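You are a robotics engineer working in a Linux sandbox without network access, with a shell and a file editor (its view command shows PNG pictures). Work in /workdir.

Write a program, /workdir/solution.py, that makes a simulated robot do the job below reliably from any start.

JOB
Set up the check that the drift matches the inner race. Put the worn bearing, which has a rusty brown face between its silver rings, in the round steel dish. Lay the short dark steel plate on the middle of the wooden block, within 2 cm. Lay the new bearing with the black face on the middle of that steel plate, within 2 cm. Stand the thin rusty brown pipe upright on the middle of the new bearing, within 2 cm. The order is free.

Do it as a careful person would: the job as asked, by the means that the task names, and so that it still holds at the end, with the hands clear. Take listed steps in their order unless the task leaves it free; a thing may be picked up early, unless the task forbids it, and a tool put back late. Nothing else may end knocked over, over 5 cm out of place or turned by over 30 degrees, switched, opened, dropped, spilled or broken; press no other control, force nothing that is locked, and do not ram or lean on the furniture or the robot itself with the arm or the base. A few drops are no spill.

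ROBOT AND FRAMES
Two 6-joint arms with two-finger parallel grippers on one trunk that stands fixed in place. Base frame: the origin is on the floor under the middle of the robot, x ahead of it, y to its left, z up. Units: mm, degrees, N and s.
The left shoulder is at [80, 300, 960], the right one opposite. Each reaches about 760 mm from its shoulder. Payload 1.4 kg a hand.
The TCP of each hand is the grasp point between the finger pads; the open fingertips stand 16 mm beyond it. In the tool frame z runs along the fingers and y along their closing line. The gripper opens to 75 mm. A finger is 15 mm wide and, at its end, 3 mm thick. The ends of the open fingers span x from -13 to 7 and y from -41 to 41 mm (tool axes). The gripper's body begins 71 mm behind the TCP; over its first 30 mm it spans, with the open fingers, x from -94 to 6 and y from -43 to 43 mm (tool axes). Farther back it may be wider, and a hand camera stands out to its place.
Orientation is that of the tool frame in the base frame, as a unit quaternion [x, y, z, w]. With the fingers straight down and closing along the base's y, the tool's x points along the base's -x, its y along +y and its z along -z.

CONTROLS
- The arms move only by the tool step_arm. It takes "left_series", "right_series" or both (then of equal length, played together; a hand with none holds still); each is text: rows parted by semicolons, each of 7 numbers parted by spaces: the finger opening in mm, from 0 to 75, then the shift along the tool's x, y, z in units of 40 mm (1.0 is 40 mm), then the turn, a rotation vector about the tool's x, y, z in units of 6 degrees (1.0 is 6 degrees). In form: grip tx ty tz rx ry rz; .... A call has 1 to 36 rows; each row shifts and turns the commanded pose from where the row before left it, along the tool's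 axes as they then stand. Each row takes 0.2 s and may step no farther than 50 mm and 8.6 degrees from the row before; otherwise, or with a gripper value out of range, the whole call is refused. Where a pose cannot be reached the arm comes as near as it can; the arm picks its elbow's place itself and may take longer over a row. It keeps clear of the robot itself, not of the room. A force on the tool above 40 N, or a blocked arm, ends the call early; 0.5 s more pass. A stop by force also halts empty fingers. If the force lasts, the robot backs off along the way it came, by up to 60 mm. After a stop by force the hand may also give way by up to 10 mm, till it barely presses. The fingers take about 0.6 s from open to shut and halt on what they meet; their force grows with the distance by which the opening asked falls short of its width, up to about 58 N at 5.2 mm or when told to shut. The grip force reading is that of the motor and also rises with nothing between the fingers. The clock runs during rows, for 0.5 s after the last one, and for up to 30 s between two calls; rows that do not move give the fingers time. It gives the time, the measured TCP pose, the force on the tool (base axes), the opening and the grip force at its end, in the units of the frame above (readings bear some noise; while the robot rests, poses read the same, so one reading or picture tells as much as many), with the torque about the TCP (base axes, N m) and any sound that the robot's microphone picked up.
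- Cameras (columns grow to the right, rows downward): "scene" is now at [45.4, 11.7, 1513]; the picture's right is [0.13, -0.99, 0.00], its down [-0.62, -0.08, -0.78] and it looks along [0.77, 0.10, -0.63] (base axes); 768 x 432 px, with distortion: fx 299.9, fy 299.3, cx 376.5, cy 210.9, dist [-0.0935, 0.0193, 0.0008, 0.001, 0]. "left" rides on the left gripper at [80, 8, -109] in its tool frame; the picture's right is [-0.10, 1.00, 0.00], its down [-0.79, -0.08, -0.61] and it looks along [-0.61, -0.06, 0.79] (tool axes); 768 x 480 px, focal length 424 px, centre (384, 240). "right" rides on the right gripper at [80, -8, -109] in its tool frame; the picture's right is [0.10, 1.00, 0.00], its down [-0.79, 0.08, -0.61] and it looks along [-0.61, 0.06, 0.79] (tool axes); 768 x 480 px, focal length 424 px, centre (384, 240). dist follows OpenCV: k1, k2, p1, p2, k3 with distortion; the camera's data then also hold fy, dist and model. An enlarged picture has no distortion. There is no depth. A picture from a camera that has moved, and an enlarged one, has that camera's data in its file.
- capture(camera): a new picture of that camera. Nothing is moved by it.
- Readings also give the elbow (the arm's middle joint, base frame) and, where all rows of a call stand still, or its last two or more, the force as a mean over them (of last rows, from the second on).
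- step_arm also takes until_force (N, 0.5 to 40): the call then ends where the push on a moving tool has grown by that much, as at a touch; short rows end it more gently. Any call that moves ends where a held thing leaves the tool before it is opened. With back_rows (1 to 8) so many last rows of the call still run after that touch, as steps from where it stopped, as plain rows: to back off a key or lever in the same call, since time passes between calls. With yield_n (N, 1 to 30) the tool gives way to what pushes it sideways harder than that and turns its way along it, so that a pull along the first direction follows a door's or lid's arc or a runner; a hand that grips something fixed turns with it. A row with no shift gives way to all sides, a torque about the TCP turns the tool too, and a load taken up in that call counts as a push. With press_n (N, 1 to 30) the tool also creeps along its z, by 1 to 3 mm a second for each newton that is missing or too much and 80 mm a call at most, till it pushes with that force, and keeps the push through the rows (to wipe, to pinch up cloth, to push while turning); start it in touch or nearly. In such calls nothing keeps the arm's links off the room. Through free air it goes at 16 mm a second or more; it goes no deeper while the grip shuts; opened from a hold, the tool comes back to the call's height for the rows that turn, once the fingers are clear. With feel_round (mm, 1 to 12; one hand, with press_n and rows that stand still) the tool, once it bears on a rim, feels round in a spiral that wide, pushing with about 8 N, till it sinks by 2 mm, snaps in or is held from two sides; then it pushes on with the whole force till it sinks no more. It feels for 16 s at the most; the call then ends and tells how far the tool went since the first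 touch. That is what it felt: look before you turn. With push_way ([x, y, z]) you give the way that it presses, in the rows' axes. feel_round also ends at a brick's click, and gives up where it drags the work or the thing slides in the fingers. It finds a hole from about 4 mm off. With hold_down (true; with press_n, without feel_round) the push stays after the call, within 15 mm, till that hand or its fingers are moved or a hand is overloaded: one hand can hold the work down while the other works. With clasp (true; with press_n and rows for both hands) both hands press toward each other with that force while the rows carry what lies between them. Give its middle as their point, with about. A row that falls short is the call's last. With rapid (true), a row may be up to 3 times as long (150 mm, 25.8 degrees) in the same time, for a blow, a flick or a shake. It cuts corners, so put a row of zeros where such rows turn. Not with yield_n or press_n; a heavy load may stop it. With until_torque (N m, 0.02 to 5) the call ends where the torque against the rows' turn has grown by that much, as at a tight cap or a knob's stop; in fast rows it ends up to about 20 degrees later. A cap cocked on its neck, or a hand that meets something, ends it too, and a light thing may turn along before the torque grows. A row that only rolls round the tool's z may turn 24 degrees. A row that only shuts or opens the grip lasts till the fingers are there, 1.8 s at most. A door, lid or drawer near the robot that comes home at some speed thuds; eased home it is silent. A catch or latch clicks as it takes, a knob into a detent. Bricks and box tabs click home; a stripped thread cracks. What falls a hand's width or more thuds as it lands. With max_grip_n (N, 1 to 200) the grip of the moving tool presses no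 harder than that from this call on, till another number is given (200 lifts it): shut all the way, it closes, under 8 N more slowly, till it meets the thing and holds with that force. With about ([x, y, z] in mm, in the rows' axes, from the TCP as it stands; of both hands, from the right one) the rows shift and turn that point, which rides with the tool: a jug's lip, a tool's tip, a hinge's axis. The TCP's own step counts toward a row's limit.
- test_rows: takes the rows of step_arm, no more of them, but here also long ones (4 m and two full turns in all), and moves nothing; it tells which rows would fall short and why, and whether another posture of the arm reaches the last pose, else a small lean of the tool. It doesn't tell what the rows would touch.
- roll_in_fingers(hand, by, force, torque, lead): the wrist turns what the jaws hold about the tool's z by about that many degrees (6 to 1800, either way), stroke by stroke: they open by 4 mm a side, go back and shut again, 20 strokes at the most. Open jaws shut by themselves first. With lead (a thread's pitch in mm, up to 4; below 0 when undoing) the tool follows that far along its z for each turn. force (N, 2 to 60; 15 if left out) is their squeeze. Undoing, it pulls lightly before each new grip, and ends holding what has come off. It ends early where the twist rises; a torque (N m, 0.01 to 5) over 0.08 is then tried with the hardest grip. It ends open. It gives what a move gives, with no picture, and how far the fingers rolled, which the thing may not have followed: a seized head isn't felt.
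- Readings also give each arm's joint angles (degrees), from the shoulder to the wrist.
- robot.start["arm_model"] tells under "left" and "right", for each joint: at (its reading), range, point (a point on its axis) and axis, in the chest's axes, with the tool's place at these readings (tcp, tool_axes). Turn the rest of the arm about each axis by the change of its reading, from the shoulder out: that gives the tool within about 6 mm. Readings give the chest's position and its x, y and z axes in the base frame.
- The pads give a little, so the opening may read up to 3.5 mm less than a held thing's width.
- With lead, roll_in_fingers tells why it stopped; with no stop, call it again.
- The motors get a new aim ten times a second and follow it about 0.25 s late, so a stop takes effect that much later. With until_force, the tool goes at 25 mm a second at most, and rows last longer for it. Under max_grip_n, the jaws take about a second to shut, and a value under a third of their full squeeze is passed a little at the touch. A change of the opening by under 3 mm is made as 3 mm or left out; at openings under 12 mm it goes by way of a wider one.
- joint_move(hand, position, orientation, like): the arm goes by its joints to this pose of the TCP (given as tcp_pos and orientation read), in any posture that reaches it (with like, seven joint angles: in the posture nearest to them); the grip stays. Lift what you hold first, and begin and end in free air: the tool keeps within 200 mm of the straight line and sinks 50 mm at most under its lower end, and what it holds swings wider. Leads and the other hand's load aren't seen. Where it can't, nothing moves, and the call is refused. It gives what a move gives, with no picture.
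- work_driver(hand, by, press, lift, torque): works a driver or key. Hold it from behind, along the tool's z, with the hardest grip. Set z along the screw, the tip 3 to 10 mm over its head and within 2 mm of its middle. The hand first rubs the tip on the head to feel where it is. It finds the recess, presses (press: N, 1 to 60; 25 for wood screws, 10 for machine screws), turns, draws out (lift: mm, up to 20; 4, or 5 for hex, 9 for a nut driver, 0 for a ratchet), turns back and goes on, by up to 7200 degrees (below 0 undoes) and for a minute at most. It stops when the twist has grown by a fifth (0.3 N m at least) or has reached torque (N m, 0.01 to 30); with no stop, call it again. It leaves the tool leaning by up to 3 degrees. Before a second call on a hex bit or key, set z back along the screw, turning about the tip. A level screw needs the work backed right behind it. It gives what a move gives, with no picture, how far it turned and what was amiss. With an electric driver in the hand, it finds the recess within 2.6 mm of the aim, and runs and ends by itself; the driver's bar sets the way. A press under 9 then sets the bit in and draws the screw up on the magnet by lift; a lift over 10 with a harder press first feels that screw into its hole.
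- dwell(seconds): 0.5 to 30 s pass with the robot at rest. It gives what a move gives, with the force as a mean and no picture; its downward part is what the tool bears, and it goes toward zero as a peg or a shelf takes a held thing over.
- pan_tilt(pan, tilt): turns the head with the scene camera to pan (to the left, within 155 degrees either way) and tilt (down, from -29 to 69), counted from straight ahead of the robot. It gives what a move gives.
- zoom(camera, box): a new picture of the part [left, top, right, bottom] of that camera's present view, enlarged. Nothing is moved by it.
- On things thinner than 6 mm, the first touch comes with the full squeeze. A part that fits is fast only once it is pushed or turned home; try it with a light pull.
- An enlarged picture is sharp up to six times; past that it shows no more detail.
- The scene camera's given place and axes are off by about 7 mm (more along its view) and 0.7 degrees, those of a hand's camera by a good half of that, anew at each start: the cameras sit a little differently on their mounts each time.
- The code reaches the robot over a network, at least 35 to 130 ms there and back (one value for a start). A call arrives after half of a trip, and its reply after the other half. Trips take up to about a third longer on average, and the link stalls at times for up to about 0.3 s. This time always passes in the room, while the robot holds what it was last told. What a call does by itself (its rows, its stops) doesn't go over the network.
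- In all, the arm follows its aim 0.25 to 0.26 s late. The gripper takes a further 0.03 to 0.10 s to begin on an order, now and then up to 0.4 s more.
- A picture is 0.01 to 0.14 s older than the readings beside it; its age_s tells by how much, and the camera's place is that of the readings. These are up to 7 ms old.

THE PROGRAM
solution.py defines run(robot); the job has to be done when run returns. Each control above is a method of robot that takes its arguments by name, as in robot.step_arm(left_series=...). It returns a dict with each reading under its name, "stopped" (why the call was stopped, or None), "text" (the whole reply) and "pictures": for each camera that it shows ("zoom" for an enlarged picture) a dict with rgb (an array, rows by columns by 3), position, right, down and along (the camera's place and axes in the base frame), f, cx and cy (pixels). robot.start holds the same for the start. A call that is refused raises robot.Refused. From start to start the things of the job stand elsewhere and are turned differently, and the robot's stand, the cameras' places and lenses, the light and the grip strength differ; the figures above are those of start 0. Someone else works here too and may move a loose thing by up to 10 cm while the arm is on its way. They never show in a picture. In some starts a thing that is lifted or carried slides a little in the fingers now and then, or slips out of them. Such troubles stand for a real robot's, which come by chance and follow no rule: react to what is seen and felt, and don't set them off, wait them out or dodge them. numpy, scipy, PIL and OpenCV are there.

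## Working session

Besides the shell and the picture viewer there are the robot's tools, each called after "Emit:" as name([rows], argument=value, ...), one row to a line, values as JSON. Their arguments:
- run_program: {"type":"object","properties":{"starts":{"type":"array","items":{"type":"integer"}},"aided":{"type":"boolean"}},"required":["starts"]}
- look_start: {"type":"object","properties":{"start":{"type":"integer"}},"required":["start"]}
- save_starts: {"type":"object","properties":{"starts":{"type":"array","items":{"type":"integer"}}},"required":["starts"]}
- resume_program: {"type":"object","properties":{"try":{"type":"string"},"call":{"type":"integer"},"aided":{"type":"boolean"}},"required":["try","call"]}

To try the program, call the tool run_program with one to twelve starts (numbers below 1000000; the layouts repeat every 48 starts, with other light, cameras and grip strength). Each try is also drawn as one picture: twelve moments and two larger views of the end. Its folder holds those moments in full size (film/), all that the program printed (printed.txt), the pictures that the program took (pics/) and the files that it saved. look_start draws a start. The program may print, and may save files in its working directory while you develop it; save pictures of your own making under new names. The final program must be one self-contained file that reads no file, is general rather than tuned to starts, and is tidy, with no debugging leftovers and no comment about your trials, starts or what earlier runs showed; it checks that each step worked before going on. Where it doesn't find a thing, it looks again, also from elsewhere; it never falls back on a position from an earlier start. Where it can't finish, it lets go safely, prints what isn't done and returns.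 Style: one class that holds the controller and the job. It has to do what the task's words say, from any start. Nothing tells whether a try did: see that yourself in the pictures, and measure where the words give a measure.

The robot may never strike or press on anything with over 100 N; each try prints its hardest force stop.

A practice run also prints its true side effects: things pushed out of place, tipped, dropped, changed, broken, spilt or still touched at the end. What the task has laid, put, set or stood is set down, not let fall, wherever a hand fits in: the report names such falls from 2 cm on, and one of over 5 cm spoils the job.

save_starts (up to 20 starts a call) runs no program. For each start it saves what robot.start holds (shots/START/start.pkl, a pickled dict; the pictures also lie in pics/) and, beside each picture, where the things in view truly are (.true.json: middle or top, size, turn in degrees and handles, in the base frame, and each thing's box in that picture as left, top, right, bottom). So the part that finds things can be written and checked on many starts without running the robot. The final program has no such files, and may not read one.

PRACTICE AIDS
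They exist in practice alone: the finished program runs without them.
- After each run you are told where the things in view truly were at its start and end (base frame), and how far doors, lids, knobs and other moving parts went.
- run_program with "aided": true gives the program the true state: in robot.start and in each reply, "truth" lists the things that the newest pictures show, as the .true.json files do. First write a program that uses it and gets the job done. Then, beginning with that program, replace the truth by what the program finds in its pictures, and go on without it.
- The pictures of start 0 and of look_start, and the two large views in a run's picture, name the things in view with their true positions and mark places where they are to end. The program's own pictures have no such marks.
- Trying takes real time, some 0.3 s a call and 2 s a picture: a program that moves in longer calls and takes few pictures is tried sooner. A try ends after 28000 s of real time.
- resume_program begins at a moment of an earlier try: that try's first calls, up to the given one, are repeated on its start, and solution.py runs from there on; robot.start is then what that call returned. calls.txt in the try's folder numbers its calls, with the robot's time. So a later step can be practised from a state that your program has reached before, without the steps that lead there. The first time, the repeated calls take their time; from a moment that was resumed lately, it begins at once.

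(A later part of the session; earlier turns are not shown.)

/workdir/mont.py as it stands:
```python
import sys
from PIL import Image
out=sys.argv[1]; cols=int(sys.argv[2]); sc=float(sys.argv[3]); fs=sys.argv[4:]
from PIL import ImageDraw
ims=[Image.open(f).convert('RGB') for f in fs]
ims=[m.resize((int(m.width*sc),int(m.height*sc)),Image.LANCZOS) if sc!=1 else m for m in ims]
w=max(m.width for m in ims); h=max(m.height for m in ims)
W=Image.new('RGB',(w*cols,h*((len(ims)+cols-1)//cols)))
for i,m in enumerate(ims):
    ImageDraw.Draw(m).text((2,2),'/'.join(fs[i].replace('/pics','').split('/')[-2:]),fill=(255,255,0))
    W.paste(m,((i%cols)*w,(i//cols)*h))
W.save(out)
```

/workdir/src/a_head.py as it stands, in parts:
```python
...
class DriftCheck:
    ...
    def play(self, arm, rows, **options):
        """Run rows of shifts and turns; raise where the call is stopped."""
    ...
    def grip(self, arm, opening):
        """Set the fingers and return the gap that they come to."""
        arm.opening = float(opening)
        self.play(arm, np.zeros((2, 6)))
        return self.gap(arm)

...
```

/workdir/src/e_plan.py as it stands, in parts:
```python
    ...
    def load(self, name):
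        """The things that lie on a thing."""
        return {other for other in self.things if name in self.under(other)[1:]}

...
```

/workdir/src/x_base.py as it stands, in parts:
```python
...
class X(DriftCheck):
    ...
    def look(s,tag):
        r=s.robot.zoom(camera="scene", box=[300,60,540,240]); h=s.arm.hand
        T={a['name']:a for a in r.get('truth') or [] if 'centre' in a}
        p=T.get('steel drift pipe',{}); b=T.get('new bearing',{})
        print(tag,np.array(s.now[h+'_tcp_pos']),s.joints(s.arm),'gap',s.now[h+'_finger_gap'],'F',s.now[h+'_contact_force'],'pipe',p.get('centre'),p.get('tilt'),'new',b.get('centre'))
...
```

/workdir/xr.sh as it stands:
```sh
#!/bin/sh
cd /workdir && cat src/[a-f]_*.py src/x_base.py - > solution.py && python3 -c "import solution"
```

Emit:
resume_program(try="020_start106", call=197, aided=true)

```text
start 106: the program ran to its end; ended at 360 s after 24 calls; force stops 0; side effects: none; picture: runs/023_start106/film.png
truly, at the start (base frame, mm): worn bearing middle [650.0, -16.0, 866.0], turned -90.0 degrees; dish top [583.0, 217.0, 874.0], turned -32.0 degrees; short press plate middle [502.0, -86.0, 866.0], turned -90.0 degrees; hardwood block top [620.0, -136.0, 898.0], turned -90.0 degrees; new bearing middle [585.0, -33.0, 866.0], turned 98.0 degrees; steel drift pipe middle [524.0, -226.0, 872.0], turned -85.0 degrees; steel parts dish middle [583.0, 217.0, 881.0], turned -32.0 degrees; hardwood block middle [620.0, -136.0, 879.0], turned -90.0 degrees; new bearing inner race middle [585.0, -33.0, 866.0], turned to 0.0 degrees (shut 0.0, open 360.0); worn bearing inner race middle [650.0, -16.0, 866.0], turned to 0.0 degrees (shut 0.0, open 360.0); long nut driver middle [748.0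, 437.0, 871.0], turned -90.0 degrees
truly, at the end (base frame, mm): worn bearing middle [585.0, 217.0, 880.0], turned -74.0 degrees; dish top [583.0, 217.0, 874.0], turned -32.0 degrees; short press plate middle [621.0, -136.0, 904.0], turned -159.0 degrees; hardwood block top [620.0, -136.0, 898.0], turned -90.0 degrees; new bearing middle [622.0, -137.0, 916.0], turned 109.0 degrees; steel drift pipe middle [625.0, -135.0, 990.0], turned 8.0 degrees; new bearing inner race middle [622.0, -137.0, 916.0], turned to -0.2 degrees (shut 0.0, open 360.0); hardwood block middle [620.0, -136.0, 879.0], turned -90.0 degrees; flange nut middle [901.0, -196.0, 863.0], turned -90.0 degrees; long brass screw middle [903.0, -186.0, 863.0], turned -166.0 degrees; chrome cap nut middle [907.0, -208.0, 868.0], turned -80.0 degrees; pump seal plate middle [878.0, -295.0, 894.0], turned -105.0 degrees; earth lug middle [912.0, -223.0, 866.0], turned -75.0 degrees; small spacer middle [960.0, -68.0, 863.0], turned -76.0 degrees; worn bearing inner race middle [585.0, 217.0, 880.0], turned to 0.0 degrees (shut 0.0, open 360.0); steel parts dish middle [583.0, 217.0, 881.0], turned -32.0 degrees
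truly, parts that move: new bearing inner race turns from 0 (shut) to 360 (open) degrees: 0 at the start, -0.2 to 0 on the way, -0.2 at the end; worn bearing inner race turns from 0 (shut) to 360 (open) degrees: 0 at the start, 0 to 0 on the way, 0 at the end
held [ 616.7 -135.3  976. ] [14.8 28.9 88.8  1.3 83.8 -1.2] gap 23.8 F [-5.7, -1.4, -2.4] pipe [623.0, -137.0, 990.0] 2 new [622.0, -137.0, 916.0]
32.4
grip 30 [ 616.1 -135.3  975.8] [14.7 28.9 88.5  2.  83.6 -1.3] gap 23.8 F [-2.8, -1.2, -1.5] pipe [623.0, -136.0, 990.0] 2 new [622.0, -137.0, 916.0]
16.5
grip 15 [ 616.1 -135.3  975.8] [14.7 28.9 88.5  2.  83.6 -1.3] gap 24.1 F [-2.5, -1.0, -1.2] pipe [623.0, -136.0, 990.0] 2 new [622.0, -137.0, 916.0]
11.3
grip 8 [ 616.1 -135.3  975.8] [14.8 28.9 88.5  2.  83.6 -1.3] gap 24.1 F [-2.9, -1.7, -1.3] pipe [623.0, -136.0, 990.0] 2 new [622.0, -137.0, 916.0]
5.3
grip 4 [ 616.1 -135.2  975.8] [14.8 28.9 88.5  2.  83.6 -1.3] gap 24.1 F [-3.7, -2.3, -1.7] pipe [623.0, -136.0, 990.0] 2 new [622.0, -137.0, 916.0]
5.3
grip 2 [ 616.2 -135.2  975.8] [14.8 28.9 88.4  2.  83.6 -1.3] gap 24.1 F [-2.2, -1.0, -1.5] pipe [623.0, -136.0, 990.0] 2 new [622.0, -137.0, 916.0]
4.6
grip 1 [ 616.1 -134.8  975.6] [14.8 28.9 88.4  2.  83.6 -1.3] gap 24.1 F [-2.2, -1.9, -2.6] pipe [623.0, -136.0, 990.0] 2 new [622.0, -137.0, 916.0]
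open [ 617.4 -135.1  977.5] [14.7 28.9 88.4  1.6 83.6 -1.3] gap 28.1 F [-2.0, -0.9, -0.9] pipe [625.0, -135.0, 990.0] 0 new [622.0, -137.0, 916.0]
open [ 617.4 -134.8  977.7] [14.8 28.9 88.4  1.6 83.6 -1.3] gap 44.2 F [-1.9, -0.5, -1.2] pipe [625.0, -135.0, 990.0] 0 new [622.0, -137.0, 916.0]
```

```bash
cd /workdir && ls runs/023_start106/pics | head -40; cd runs/023_start106/pics; python3 ../../../mont.py ../../../v/a.png 2 1 $(ls *right.png | tail -3) $(ls *zoom.png | sed -n 2p)
```

```text
233_right.json
233_right.png
234_zoom.json
234_zoom.png
238_right.json
238_right.png
239_zoom.json
239_zoom.png
241_zoom.json
241_zoom.png
243_zoom.json
243_zoom.png
245_zoom.json
245_zoom.png
247_zoom.json
247_zoom.png
249_zoom.json
249_zoom.png
251_zoom.json
251_zoom.png
252_right.json
252_right.png
254_zoom.json
254_zoom.png
255_right.json
255_right.png
257_zoom.json
257_zoom.png
```

View /workdir/v/a.png

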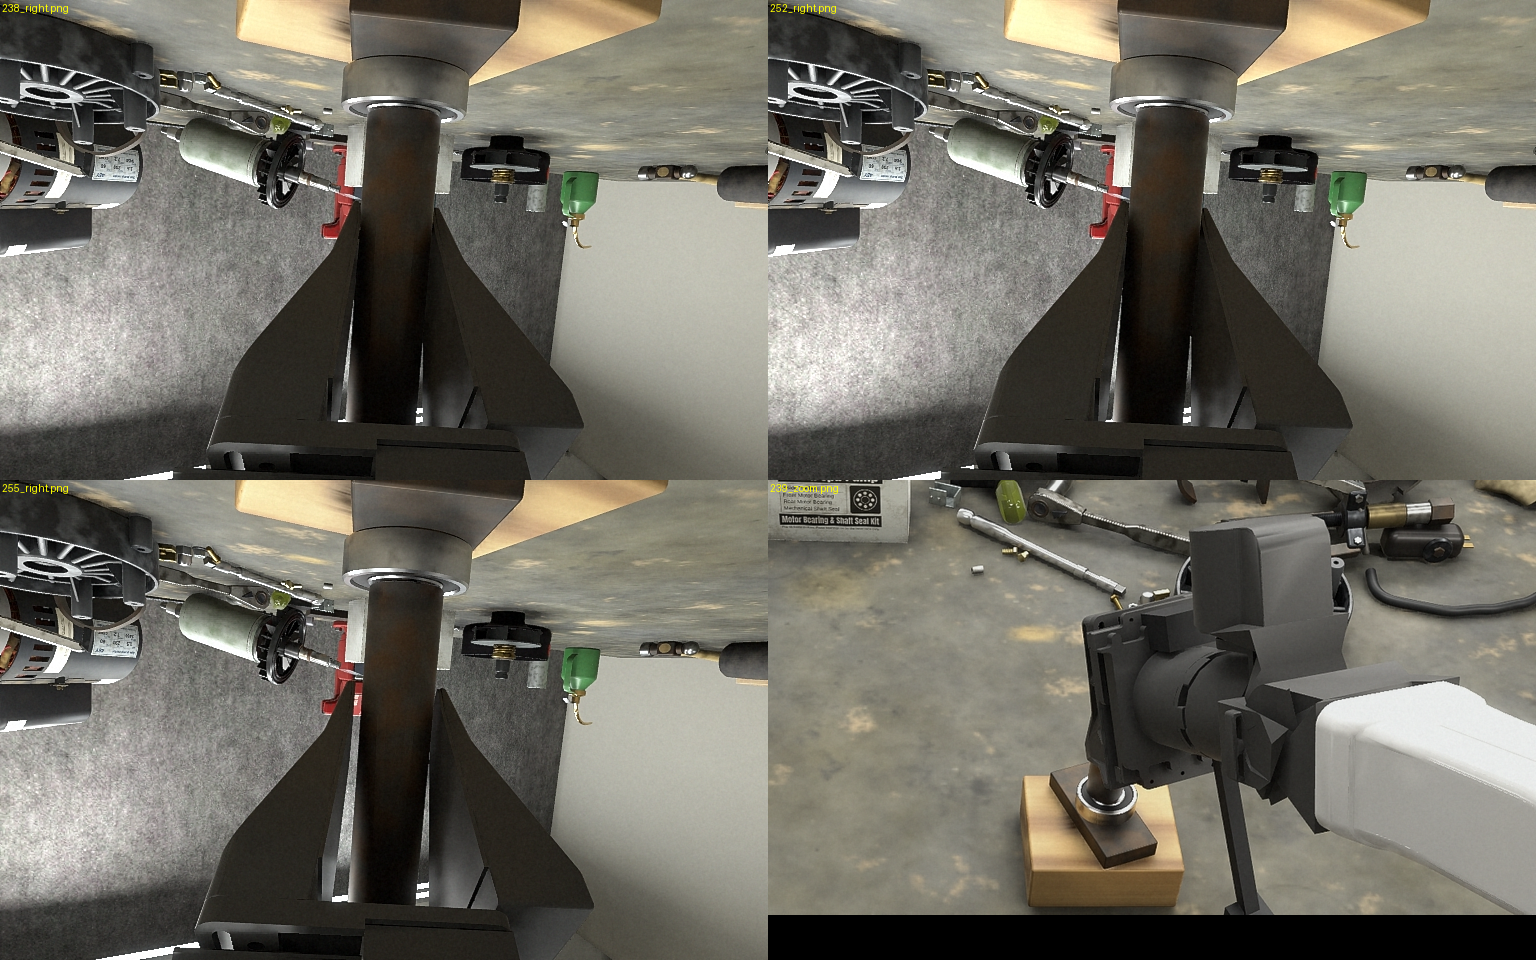

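```bash
cd /workdir && ./xr.sh <<'EOF'
def run(robot):
    J=X(robot); a=J.arm; J.look('held')
    J.grip(a,28); J.look('open')
    J.grip(a,44); J.look('open')
EOF
```

```text
(no output)
```

Emit:
resume_program(try="020_start106", call=197, aided=true)

```text
start 106: the program ran to its end; ended at 349 s after 5 calls; force stops 0; side effects: drift pipe was dropped, not set down; picture: runs/024_start106/film.png
truly, at the start (base frame, mm): worn bearing middle [650.0, -16.0, 866.0], turned -90.0 degrees; dish top [583.0, 217.0, 874.0], turned -32.0 degrees; short press plate middle [502.0, -86.0, 866.0], turned -90.0 degrees; hardwood block top [620.0, -136.0, 898.0], turned -90.0 degrees; new bearing middle [585.0, -33.0, 866.0], turned 98.0 degrees; steel drift pipe middle [524.0, -226.0, 872.0], turned -85.0 degrees; steel parts dish middle [583.0, 217.0, 881.0], turned -32.0 degrees; hardwood block middle [620.0, -136.0, 879.0], turned -90.0 degrees; new bearing inner race middle [585.0, -33.0, 866.0], turned to 0.0 degrees (shut 0.0, open 360.0); worn bearing inner race middle [650.0, -16.0, 866.0], turned to 0.0 degrees (shut 0.0, open 360.0); long nut driver middle [748.0, 437.0, 871.0], turned -90.0 degrees
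truly, at the end (base frame, mm): worn bearing middle [585.0, 217.0, 880.0], turned -74.0 degrees; dish top [583.0, 217.0, 874.0], turned -32.0 degrees; short press plate middle [621.0, -136.0, 904.0], turned -159.0 degrees; hardwood block top [620.0, -136.0, 898.0], turned -90.0 degrees; new bearing middle [620.0, -138.0, 916.0], turned 109.0 degrees; steel drift pipe middle [701.0, -109.0, 903.0], turned -140.0 degrees; new bearing inner race middle [620.0, -138.0, 916.0], turned to -2.5 degrees (shut 0.0, open 360.0); hardwood block middle [620.0, -136.0, 879.0], turned -90.0 degrees; flange nut middle [901.0, -196.0, 863.0], turned -90.0 degrees; long brass screw middle [903.0, -186.0, 863.0], turned -166.0 degrees; chrome cap nut middle [907.0, -208.0, 868.0], turned -80.0 degrees; pump seal plate middle [878.0, -295.0, 894.0], turned -105.0 degrees; earth lug middle [912.0, -223.0, 866.0], turned -75.0 degrees; small spacer middle [960.0, -68.0, 863.0], turned -76.0 degrees; worn bearing inner race middle [585.0, 217.0, 880.0], turned to 0.0 degrees (shut 0.0, open 360.0); steel parts dish middle [583.0, 217.0, 881.0], turned -32.0 degrees
truly, parts that move: new bearing inner race turns from 0 (shut) to 360 (open) degrees: 0 at the start, -2.5 to 0 on the way, -2.5 at the end; worn bearing inner race turns from 0 (shut) to 360 (open) degrees: 0 at the start, 0 to 0 on the way, 0 at the end
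held [ 616.7 -135.3  976. ] [14.8 28.9 88.8  1.3 83.8 -1.2] gap 23.8 F [-5.7, -1.4, -2.4] pipe [623.0, -137.0, 990.0] 2 new [622.0, -137.0, 916.0]
open [ 621.3 -134.5  982.2] [14.7 28.9 88.6  0.  83.7 -1.1] gap 27.7 F [-2.1, -0.8, -0.3] pipe [703.0, -108.0, 904.0] 114 new [621.0, -138.0, 916.0]
open [ 621.3 -134.4  982.4] [14.7 28.9 88.6  0.  83.5 -1.2] gap 43.6 F [-2.8, -0.9, -2.6] pipe [701.0, -109.0, 903.0] 117 new [620.0, -138.0, 916.0]
```

```bash
cd /workdir && ./xr.sh <<'EOF'
def run(robot):
    J=X(robot); a=J.arm; J.look('held')
    J.play(a,np.zeros((3,6)),max_grip_n=4); print(J.now['right_finger_force']); J.look('grip')
    J.grip(a,44); J.look('open')
    J.grip(a,75); J.look('open')
EOF
```

```text
(no output)
```

Emit:
resume_program(try="020_start106", call=197, aided=true)

```text
start 106: the program ran to its end; ended at 350 s after 7 calls; force stops 0; side effects: none; picture: runs/025_start106/film.png
truly, at the start (base frame, mm): worn bearing middle [650.0, -16.0, 866.0], turned -90.0 degrees; dish top [583.0, 217.0, 874.0], turned -32.0 degrees; short press plate middle [502.0, -86.0, 866.0], turned -90.0 degrees; hardwood block top [620.0, -136.0, 898.0], turned -90.0 degrees; new bearing middle [585.0, -33.0, 866.0], turned 98.0 degrees; steel drift pipe middle [524.0, -226.0, 872.0], turned -85.0 degrees; steel parts dish middle [583.0, 217.0, 881.0], turned -32.0 degrees; hardwood block middle [620.0, -136.0, 879.0], turned -90.0 degrees; new bearing inner race middle [585.0, -33.0, 866.0], turned to 0.0 degrees (shut 0.0, open 360.0); worn bearing inner race middle [650.0, -16.0, 866.0], turned to 0.0 degrees (shut 0.0, open 360.0); long nut driver middle [748.0, 437.0, 871.0], turned -90.0 degrees
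truly, at the end (base frame, mm): worn bearing middle [585.0, 217.0, 880.0], turned -74.0 degrees; dish top [583.0, 217.0, 874.0], turned -32.0 degrees; short press plate middle [621.0, -136.0, 904.0], turned -160.0 degrees; hardwood block top [620.0, -136.0, 898.0], turned -90.0 degrees; new bearing middle [620.0, -138.0, 916.0], turned 109.0 degrees; steel drift pipe middle [703.0, -97.0, 901.0], turned -105.0 degrees; new bearing inner race middle [620.0, -138.0, 916.0], turned to -0.1 degrees (shut 0.0, open 360.0); hardwood block middle [620.0, -136.0, 879.0], turned -90.0 degrees; flange nut middle [901.0, -196.0, 863.0], turned -90.0 degrees; long brass screw middle [903.0, -186.0, 863.0], turned -166.0 degrees; chrome cap nut middle [907.0, -208.0, 868.0], turned -80.0 degrees; pump seal plate middle [878.0, -295.0, 894.0], turned -105.0 degrees; earth lug middle [912.0, -223.0, 866.0], turned -75.0 degrees; small spacer middle [960.0, -68.0, 863.0], turned -76.0 degrees; worn bearing inner race middle [585.0, 217.0, 880.0], turned to 0.0 degrees (shut 0.0, open 360.0); steel parts dish middle [583.0, 217.0, 881.0], turned -32.0 degrees
truly, parts that move: new bearing inner race turns from 0 (shut) to 360 (open) degrees: 0 at the start, -0.1 to 0 on the way, -0.1 at the end; worn bearing inner race turns from 0 (shut) to 360 (open) degrees: 0 at the start, 0 to 0 on the way, 0 at the end
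held [ 616.7 -135.3  976. ] [14.8 28.9 88.8  1.3 83.8 -1.2] gap 23.8 F [-5.7, -1.4, -2.4] pipe [623.0, -137.0, 990.0] 2 new [622.0, -137.0, 916.0]
7.3
grip [ 616.8 -135.3  976.1] [14.8 28.9 88.8  1.3 83.8 -1.1] gap 24.1 F [-1.6, -1.0, -1.1] pipe [623.0, -137.0, 990.0] 2 new [622.0, -137.0, 916.0]
open [ 620.7 -134.2  982.6] [14.7 28.9 88.4  0.3 83.5 -1.2] gap 44.2 F [-2.8, -1.0, -2.5] pipe [704.0, -95.0, 905.0] 111 new [620.0, -138.0, 916.0]
open [ 620.8 -134.1  982.8] [14.7 28.9 88.4  0.3 83.4 -1.2] gap 74.9 F [-2.6, -0.1, 0.0] pipe [703.0, -97.0, 901.0] 115 new [620.0, -138.0, 916.0]
```

```bash
cd /workdir && for s in 102 104 107 111; do echo == $s; grep -E "hover|touch|stands|released|PRINT|hold pipe" runs/020_start$s/log.txt | tail -n 22 | sed -E 's/^ *([0-9]+) +[0-9.]+ +/\1 /; s/ +/ /g; s/\[ /[/g' | cut -c1-130; done; python3 -c "
import json,cv2
for f in ('239_zoom','234_zoom'):
    print(json.load(open('runs/023_start106/pics/%s.json'%f)), cv2.imread('runs/023_start106/pics/%s.png'%f).shape)"
```

```text
== 102
306 touch asked 17 gone 1.4 above 12.2 thing [588.3 -214.9 885.2] z [6.5 21. ] Fz 15.1
307 touch asked 8 gone 0.3 above 11.8 thing [588.4 -215.2 884.9] z [6.1 21.6] Fz 16.0
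312 hold pipe 0.54 step [-1.5 0.6 -1.5 0.1 0.6 -0.5] at [-30.5 0.6 -7.1] gap 23.7 
314 hold pipe 0.58 step [-2.4 -0.5 3.7 -0.4 1.3 0.8] at [-32.2 -0.2 -2.6] gap 23.7 
318 hold pipe 0.66 step [-1.3 0.1 2.6 -0.3 -0.5 0.1] at [-32.6 0.1 -1.4] gap 23.7 
322 hover err [-1.8 -1.1 12.1] [0.4 -0.5 -0.1] F [-2.2, -1.9, -4.7] q [32 60 44 2 91 1]
323 touch asked 15 gone -3.0 above 15.1 thing [687.2 78. 1004.7] z [-0.6 -0.4] Fz -3.3
324 hold pipe 0.53 step [-0.9 0.5 -1.5 0.1 -2. -0.2] at [-32.8 0.6 -4.2] gap 23.7 
324 stands foot [7. 2.2 13.2] tilt [-2.2 -1.6] q [32 60 44 2 91 1] 
327 hold pipe 0.55 step [-0.3 0.2 -0.8 0. -1.1 -0.1] at [-32.6 0.5 -4.3] gap 23.7 
329 hover err [0.6 -0.5 13.1] [0.2 -0.6 -0.2] F [8.1, 4.2, -1.7] q [32 57 47 3 91 0]
330 touch asked 16 gone 2.8 above 10.3 thing [690.1 77.7 999.8] z [-0.4 0. ] Fz -1.1
331 touch asked 10 gone 4.7 above 5.6 thing [691.1 78.6 995.1] z [-0.1 0.1] Fz -3.3
332 hold pipe 0.57 step [-0.8 0.2 -0.2 0. 0.6 -0.1] at [-33.3 0.6 -4.1] gap 23.7 
332 stands foot [0.7 1.5 8. ] tilt [-0.5 -0.2] q [32 58 47 3 91 0] 
338 hold pipe 0.56 step [0.8 -0. -0.2 0.1 -1.4 0.1] at [-32.1 0.5 -4.2] gap 23.7 
340 hover err [-1.5 -0. 14.2] [0.9 -1.3 0. ] F [-6.6, -3.8, -3.0] q [32 58 46 3 91 1]
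341 touch asked 17 gone 11.7 above 2.5 thing [689.4 78.9 992. ] z [-0.2 -0.2] Fz -0.3
342 touch asked 5 gone 2.2 above 0.3 thing [690.2 79.5 989.9] z [-0.4 -0.3] Fz -1.1
343 hold pipe 0.50 step [0.5 -0. -0.3 -0.1 -0.6 -0.1] at [-32.1 0.5 -4.4] gap 23.7 
343 stands foot [-0.9 1.3 1. ] tilt [-0.2 -0.6] q [32 59 45 4 91 1] 
344 released thing [691. 79.2 995.7] z [-1.1 -1.2 57.3] F [-5.4, -3.3, -0.9]
== 104
165 released thing [545.6 -357.6 876.1] z [-20.4 -53.5 -2.8] F [-0.6, 0.4, -0.2]
181 touch asked 10 gone 0.7 above 6.7 thing [552.4 -327.2 879.9] z [10.3 27. ] Fz 3.5
182 touch asked 10 gone 0.1 above 6.6 thing [552.7 -326.9 879.8] z [10.4 28.5] Fz 6.7
186 hold pipe 0.51 step [-0.6 0.8 2.8 0.6 -2.4 -0.6] at [-26.8 0.8 -6.2] gap 23.4 
189 hold pipe 0.50 step [0.2 -0.5 5. 0.1 5.2 0.4] at [-26.4 0. -2.3] gap 23.4 
195 hold pipe 0.59 step [-2.9 0.4 3.5 0. 0.6 -0.4] at [-29.4 0.4 1.1] gap 23.4 
198 hover err [-0.3 -0.3 12.8] [0.5 -1.3 0. ] F [0.0, -1.2, -4.4] q [22 30 88 -3 93 3]
199 touch asked 16 gone 0.1 above 12.7 thing [611.9 -89.9 1002.5] z [-1.1 -0.4] Fz -1.9
200 touch asked 7 gone 1.6 above 11.1 thing [613.1 -90. 1000.9] z [-1.2 -0.4] Fz -2.6
201 hold pipe 0.58 step [-1.9 0.1 2.3 -0. -0.8 0.3] at [-29.9 0.3 1.8] gap 23.4 
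201 stands foot [1.6 0.8 13.2] tilt [-1.8 -0.5] q [22 30 87 -3 93 3] 
208 hold pipe 0.57 step [0.3 -0.3 -0.8 0.9 2.4 0.1] at [-28.7 -0. -0.2] gap 23.4 
210 hover err [1. -0. 14.3] [0.1 -1.2 -0. ] F [-0.6, 1.4, 0.0] q [21 30 88 -3 91 2]
211 touch asked 17 gone 15.4 above -1.1 thing [615.1 -89.3 988.4] z [-0. -0.] Fz -0.2
212 hold pipe 0.50 step [-1.4 0. 2. 0.2 -2.9 0.5] at [-30.2 0.1 2.3] gap 23.4 
212 stands foot [6.1 1.9 -0.8] tilt [-0.1 -1.6] q [21 31 88 -4 91 3] 
217 hold pipe 0.55 step [0.7 0.2 -1.1 0.1 1.8 -0.3] at [-28.9 0.3 0.3] gap 23.4 
220 hover err [-0.2 -0.2 13.6] [0.5 -1.3 -0.1] F [-2.5, -1.8, -4.0] q [22 31 85 0 92 1]
221 touch asked 17 gone 12.8 above 0.8 thing [614.2 -89.6 990.3] z [-0.2 -0. ] Fz -1.9
222 hold pipe 0.46 step [1.4 -0.1 0.9 -0.7 -0.6 -0.1] at [-27.9 0.1 1.8] gap 23.4 
222 stands foot [2.4 2.8 0.8] tilt [0.5 0.9] q [22 32 85 0 92 1] 
223 released thing [619.9 -85.9 995.1] z [-0.7 0.4 57.3] F [-3.3, -1.1, -1.1]
== 107
135 hover err [-4.4 -7.8 20.4] [0.3 -2.2 0. ] F [-10.3, 0.0, -3.3] q [7 38 73 56 61 -80]
136 touch asked 23 gone 16.6 above 13.8 thing [517.9 -207.6 876.8] z [0. -57.3] Fz -1.4
137 touch asked 17 gone 1.6 above 12.2 thing [517.9 -207.3 875.2] z [0.1 -57.3] Fz 4.7
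138 released thing [524.2 -206.3 877.6] z [0.3 -57.3 0.8] F [-0.7, 0.2, -1.7]
156 touch asked 8 gone 1.0 above 3.7 thing [537.7 -176. 876.9] z [-1.1 28.5] Fz 3.0
157 touch asked 7 gone 0.4 above 3.3 thing [537.5 -175.1 876.5] z [-1.3 29.2] Fz 4.4
158 touch asked 6 gone 0.2 above 3.1 thing [537.4 -174.3 876.3] z [-1.6 29.9] Fz 4.8
162 hold pipe 0.51 step [0.8 0.5 2. -0.1 -0.9 0.3] at [-26. 0.5 -7.1] gap 23.8 
164 hold pipe 0.54 step [-1.1 -0.5 5.9 -0.3 1.1 1. ] at [-27.4 -0.3 -2.2] gap 23.8 
169 hold pipe 0.59 step [-1.8 0.5 4.5 0.3 4.4 -0.3] at [-29. 0.3 1.3] gap 23.8 
172 hover err [0.2 -0.6 12. ] [0.3 -0.5 -0.2] F [4.0, 2.3, -2.6] q [32 43 68 4 92 2]
173 touch asked 15 gone 0.5 above 11.5 thing [616. 29.9 1001.2] z [-0.6 -0.5] Fz -2.4
174 touch asked 8 gone 2.6 above 8.9 thing [616.9 28.7 998.5] z [-0.5 -0.3] Fz -1.9
175 hold pipe 0.56 step [-0.2 0. -0.2 0. -1.1 -0.3] at [-29.1 0.3 0.9] gap 23.8 
175 stands foot [1.3 3.7 9. ] tilt [-1.7 -0.6] q [32 43 69 3 92 2] 
181 hold pipe 0.58 step [1. 0. -0.6 0.4 2.2 -0.1] at [-28. 0.3 0.4] gap 23.8 
184 hover err [-0.1 -0.7 12.6] [0.5 -1. -0. ] F [-5.8, -4.5, -2.7] q [31 43 68 5 91 1]
185 touch asked 16 gone 9.7 above 2.9 thing [617.3 27.9 992.5] z [-0.4 -0. ] Fz -1.5
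186 touch asked 6 gone 3.3 above -0.4 thing [617.7 28.6 989.2] z [-0.2 0. ] Fz -1.3
187 hold pipe 0.54 step [0.8 0.1 0.7 -0.1 0. -0. ] at [-27.7 0.4 1.4] gap 23.8 
187 stands foot [2.4 0.7 -0.7] tilt [-0.9 0.4] q [32 44 67 4 91 1] 
188 released thing [621.1 30.4 998.1] z [-2.4 -0.4 57.2] F [-4.3, -2.3, -0.8]
== 111
162 hover err [4.6 -9. 19.3] [5.1 0.7 -0.3] F [-11.8, 0.8, -4.3] q [-3 50 54 57 59 -68]
163 touch asked 23 gone 13.2 above 16.1 thing [622.2 -308. 879.5] z [-19.7 -53.7] Fz -0.4
164 touch asked 13 gone 0.8 above 15.3 thing [622.4 -309. 878.7] z [-19.8 -53.7] Fz 1.6
165 released thing [622.1 -307.5 873. ] z [-19.6 -53.7 -3.4] F [-6.5, 0.8, 0.7]
182 touch asked 9 gone -0.1 above 6.4 thing [640.4 -273.9 879.6] z [9.4 29.1] Fz 4.1
183 touch asked 9 gone 1.2 above 5.2 thing [639.9 -274.6 878.4] z [9.4 29.2] Fz 5.6
187 hold pipe 0.57 step [1.3 0.6 3.9 0.2 -2.2 -0.6] at [-26.2 0.6 -6.1] gap 23.6 
190 hold pipe 0.56 step [0.5 0.2 2.9 -0.3 -2.8 -0.4] at [-26.1 0.6 -4.6] gap 23.6 
193 hold pipe 0.60 step [-0.9 -0. 2.9 -0.1 -0.4 -0. ] at [-27.3 0.5 -2.8] gap 23.6 
197 hover err [-2.4 1.2 10.6] [0.4 -0.9 -0.1] F [0.8, 0.2, -4.6] q [20 34 78 3 92 2]
198 touch asked 14 gone -1.7 above 12.3 thing [669.3 -123.7 1002. ] z [-1. -0.3] Fz -0.2
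199 touch asked 8 gone 5.9 above 6.4 thing [670.4 -124.5 996. ] z [-0.5 -0.1] Fz -2.9
200 hold pipe 0.57 step [-0.3 0. 1.3 -0. -1.1 0. ] at [-27.1 0.5 -3. ] gap 23.6 
200 stands foot [2.9 1.8 5.5] tilt [-4.9 -0.8] q [20 35 78 3 92 2] 
206 hold pipe 0.60 step [-0.6 0.1 1.3 -0.1 1.1 0. ] at [-27.5 0.6 -2.4] gap 23.6 
210 hover err [-0.4 -1.4 6.7] [0. -0.6 -0.1] F [-1.3, -1.2, -3.5] q [19 36 74 10 91 2]
211 touch asked 10 gone 1.0 above 5.7 thing [670.7 -124.5 995.3] z [-0.7 0. ] Fz -0.4
212 touch asked 9 gone 0.9 above 4.8 thing [670.7 -124.8 994.5] z [-0.7 0.1] Fz -2.5
213 touch asked 6 gone 2.5 above 2.3 thing [671.1 -125.5 991.9] z [-0.5 0.1] Fz -1.0
214 hold pipe 0.56 step [0.1 0. 0.1 -0.1 -0.1 0. ] at [-27.2 0.6 -2.9] gap 23.6 
214 stands foot [0.3 -2.2 3. ] tilt [-0.3 -0. ] q [19 36 74 9 91 2] 
215 released thing [674.2 -126.3 996.3] z [-1. -0.4 57.3] F [-2.4, -0.9, -1.1]
{'position': [38.2, 0.0, 1498.6], 'right': [0.0005, -1.0, 0.0], 'down': [-0.7441, -0.0004, -0.668], 'along': [0.668, 0.0004, -0.7441], 'f': 1255.6, 'cx': 139.0, 'cy': 405.1, 'age_s': 0.018} (435, 768, 3)
{'position': [38.2, 0.0, 1498.6], 'right': [0.0006, -1.0, 0.0], 'down': [-0.7442, -0.0004, -0.668], 'along': [0.668, 0.0004, -0.7442], 'f': 895.4, 'cx': 277.7, 'cy': 365.8, 'age_s': 0.038} (435, 768, 3)
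```

```bash
cd /workdir && cat feas.py ed.py
```

```text
from lab import *
import sys
def setup(s):
    s0=pickle.load(open('shots/%d/start.pkl'%s,'rb')); J=make(s0); T=layout(s); J.scene=s0['pictures']['scene']
    P=T['pipe']; T['pipe']=J.resting('pipe',P[0,3],P[1,3],J.heading(P[:3,2]),floor=BENCH); J.things=T; J.edge=P[0,3]-47
    return J
def ang(t): return np.degrees(np.arccos(np.clip(-t[2,2],-1,1)))
def simulate(J,n):
    out=[]
    for k in range(4):
        m=J.plan(n,True)
        if not np.isfinite(m.cost):
            d=J.plan_drag(n)
            if not np.isfinite(d.cost): out.append(n+':NONE'); break
            out.append('%s:DRAG %s%.0f L%.0f %s'%(n[:2],d.arm.hand[0],d.cost,ang(d.tool),d.shift[:2].round())); J.things[n][:3,3]+=d.shift; continue
        a=m.arm; t,q,h=J.choose(a,n,J.alike(n,J.things[n]),J.holds(n)[0],J.under(n),m.onward)
        x='%s:%s%.0f L%.0f r%.0f e%.0f'%(n[:2],a.hand[0],m.cost,ang(t),J.room(a,t[None],J.opening_for(n),J.under(n))[0],q[2])
        if m.spot is None:
            t,q,_=J.choose(a,n,J.goals(a,n),h[None],J.may_touch(n,GOAL[n])); G=t@h
            out.append(x+'>L%.0f e%.0f o%.0f'%(ang(t),q[2],np.linalg.norm((G[:3,3]-J.place(GOAL[n]))[:2]))); J.things[n]=J.at_rest(n,G); return out
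        G=m.spot; out.append(x+' VIA(%.0f,%.0f,%.0f)'%(G[0,3]-J.edge,G[1,3],J.heading(G[:3,2 if n=='pipe' else 0]))); J.things[n]=G
    J.things[n]=J.resting(n,*J.place(GOAL[n])[:2],0.,upright=True); return out
if __name__=='__main__':
  for s in (map(int,sys.argv[2:]) if sys.argv[2:] else range(48)):
    J=setup(s); out=[]; t0=time.time()
    for n in ('plate','new','worn','pipe'):
        if n not in sys.argv[1]: J.things[n]=J.resting(n,*J.place(GOAL[n])[:2],0.,upright=True)
        else: out+=simulate(J,n)
    print(s,'|'.join(out),'%.0fs'%(time.time()-t0),flush=True)
def sub(path,old,new,n=1):
    path='/workdir/src/'+path if '/' not in path else path
    s=open(path).read(); assert s.count(old)>=1,(path,old); open(path,'w').write(s.replace(old,new,n))
def cut(path,a,b,new=''):
    path='/workdir/src/'+path
    s=open(path).read(); i=s.index(a); j=s.index(b,i) if b else len(s); open(path,'w').write(s[:i]+new+s[j:])
```

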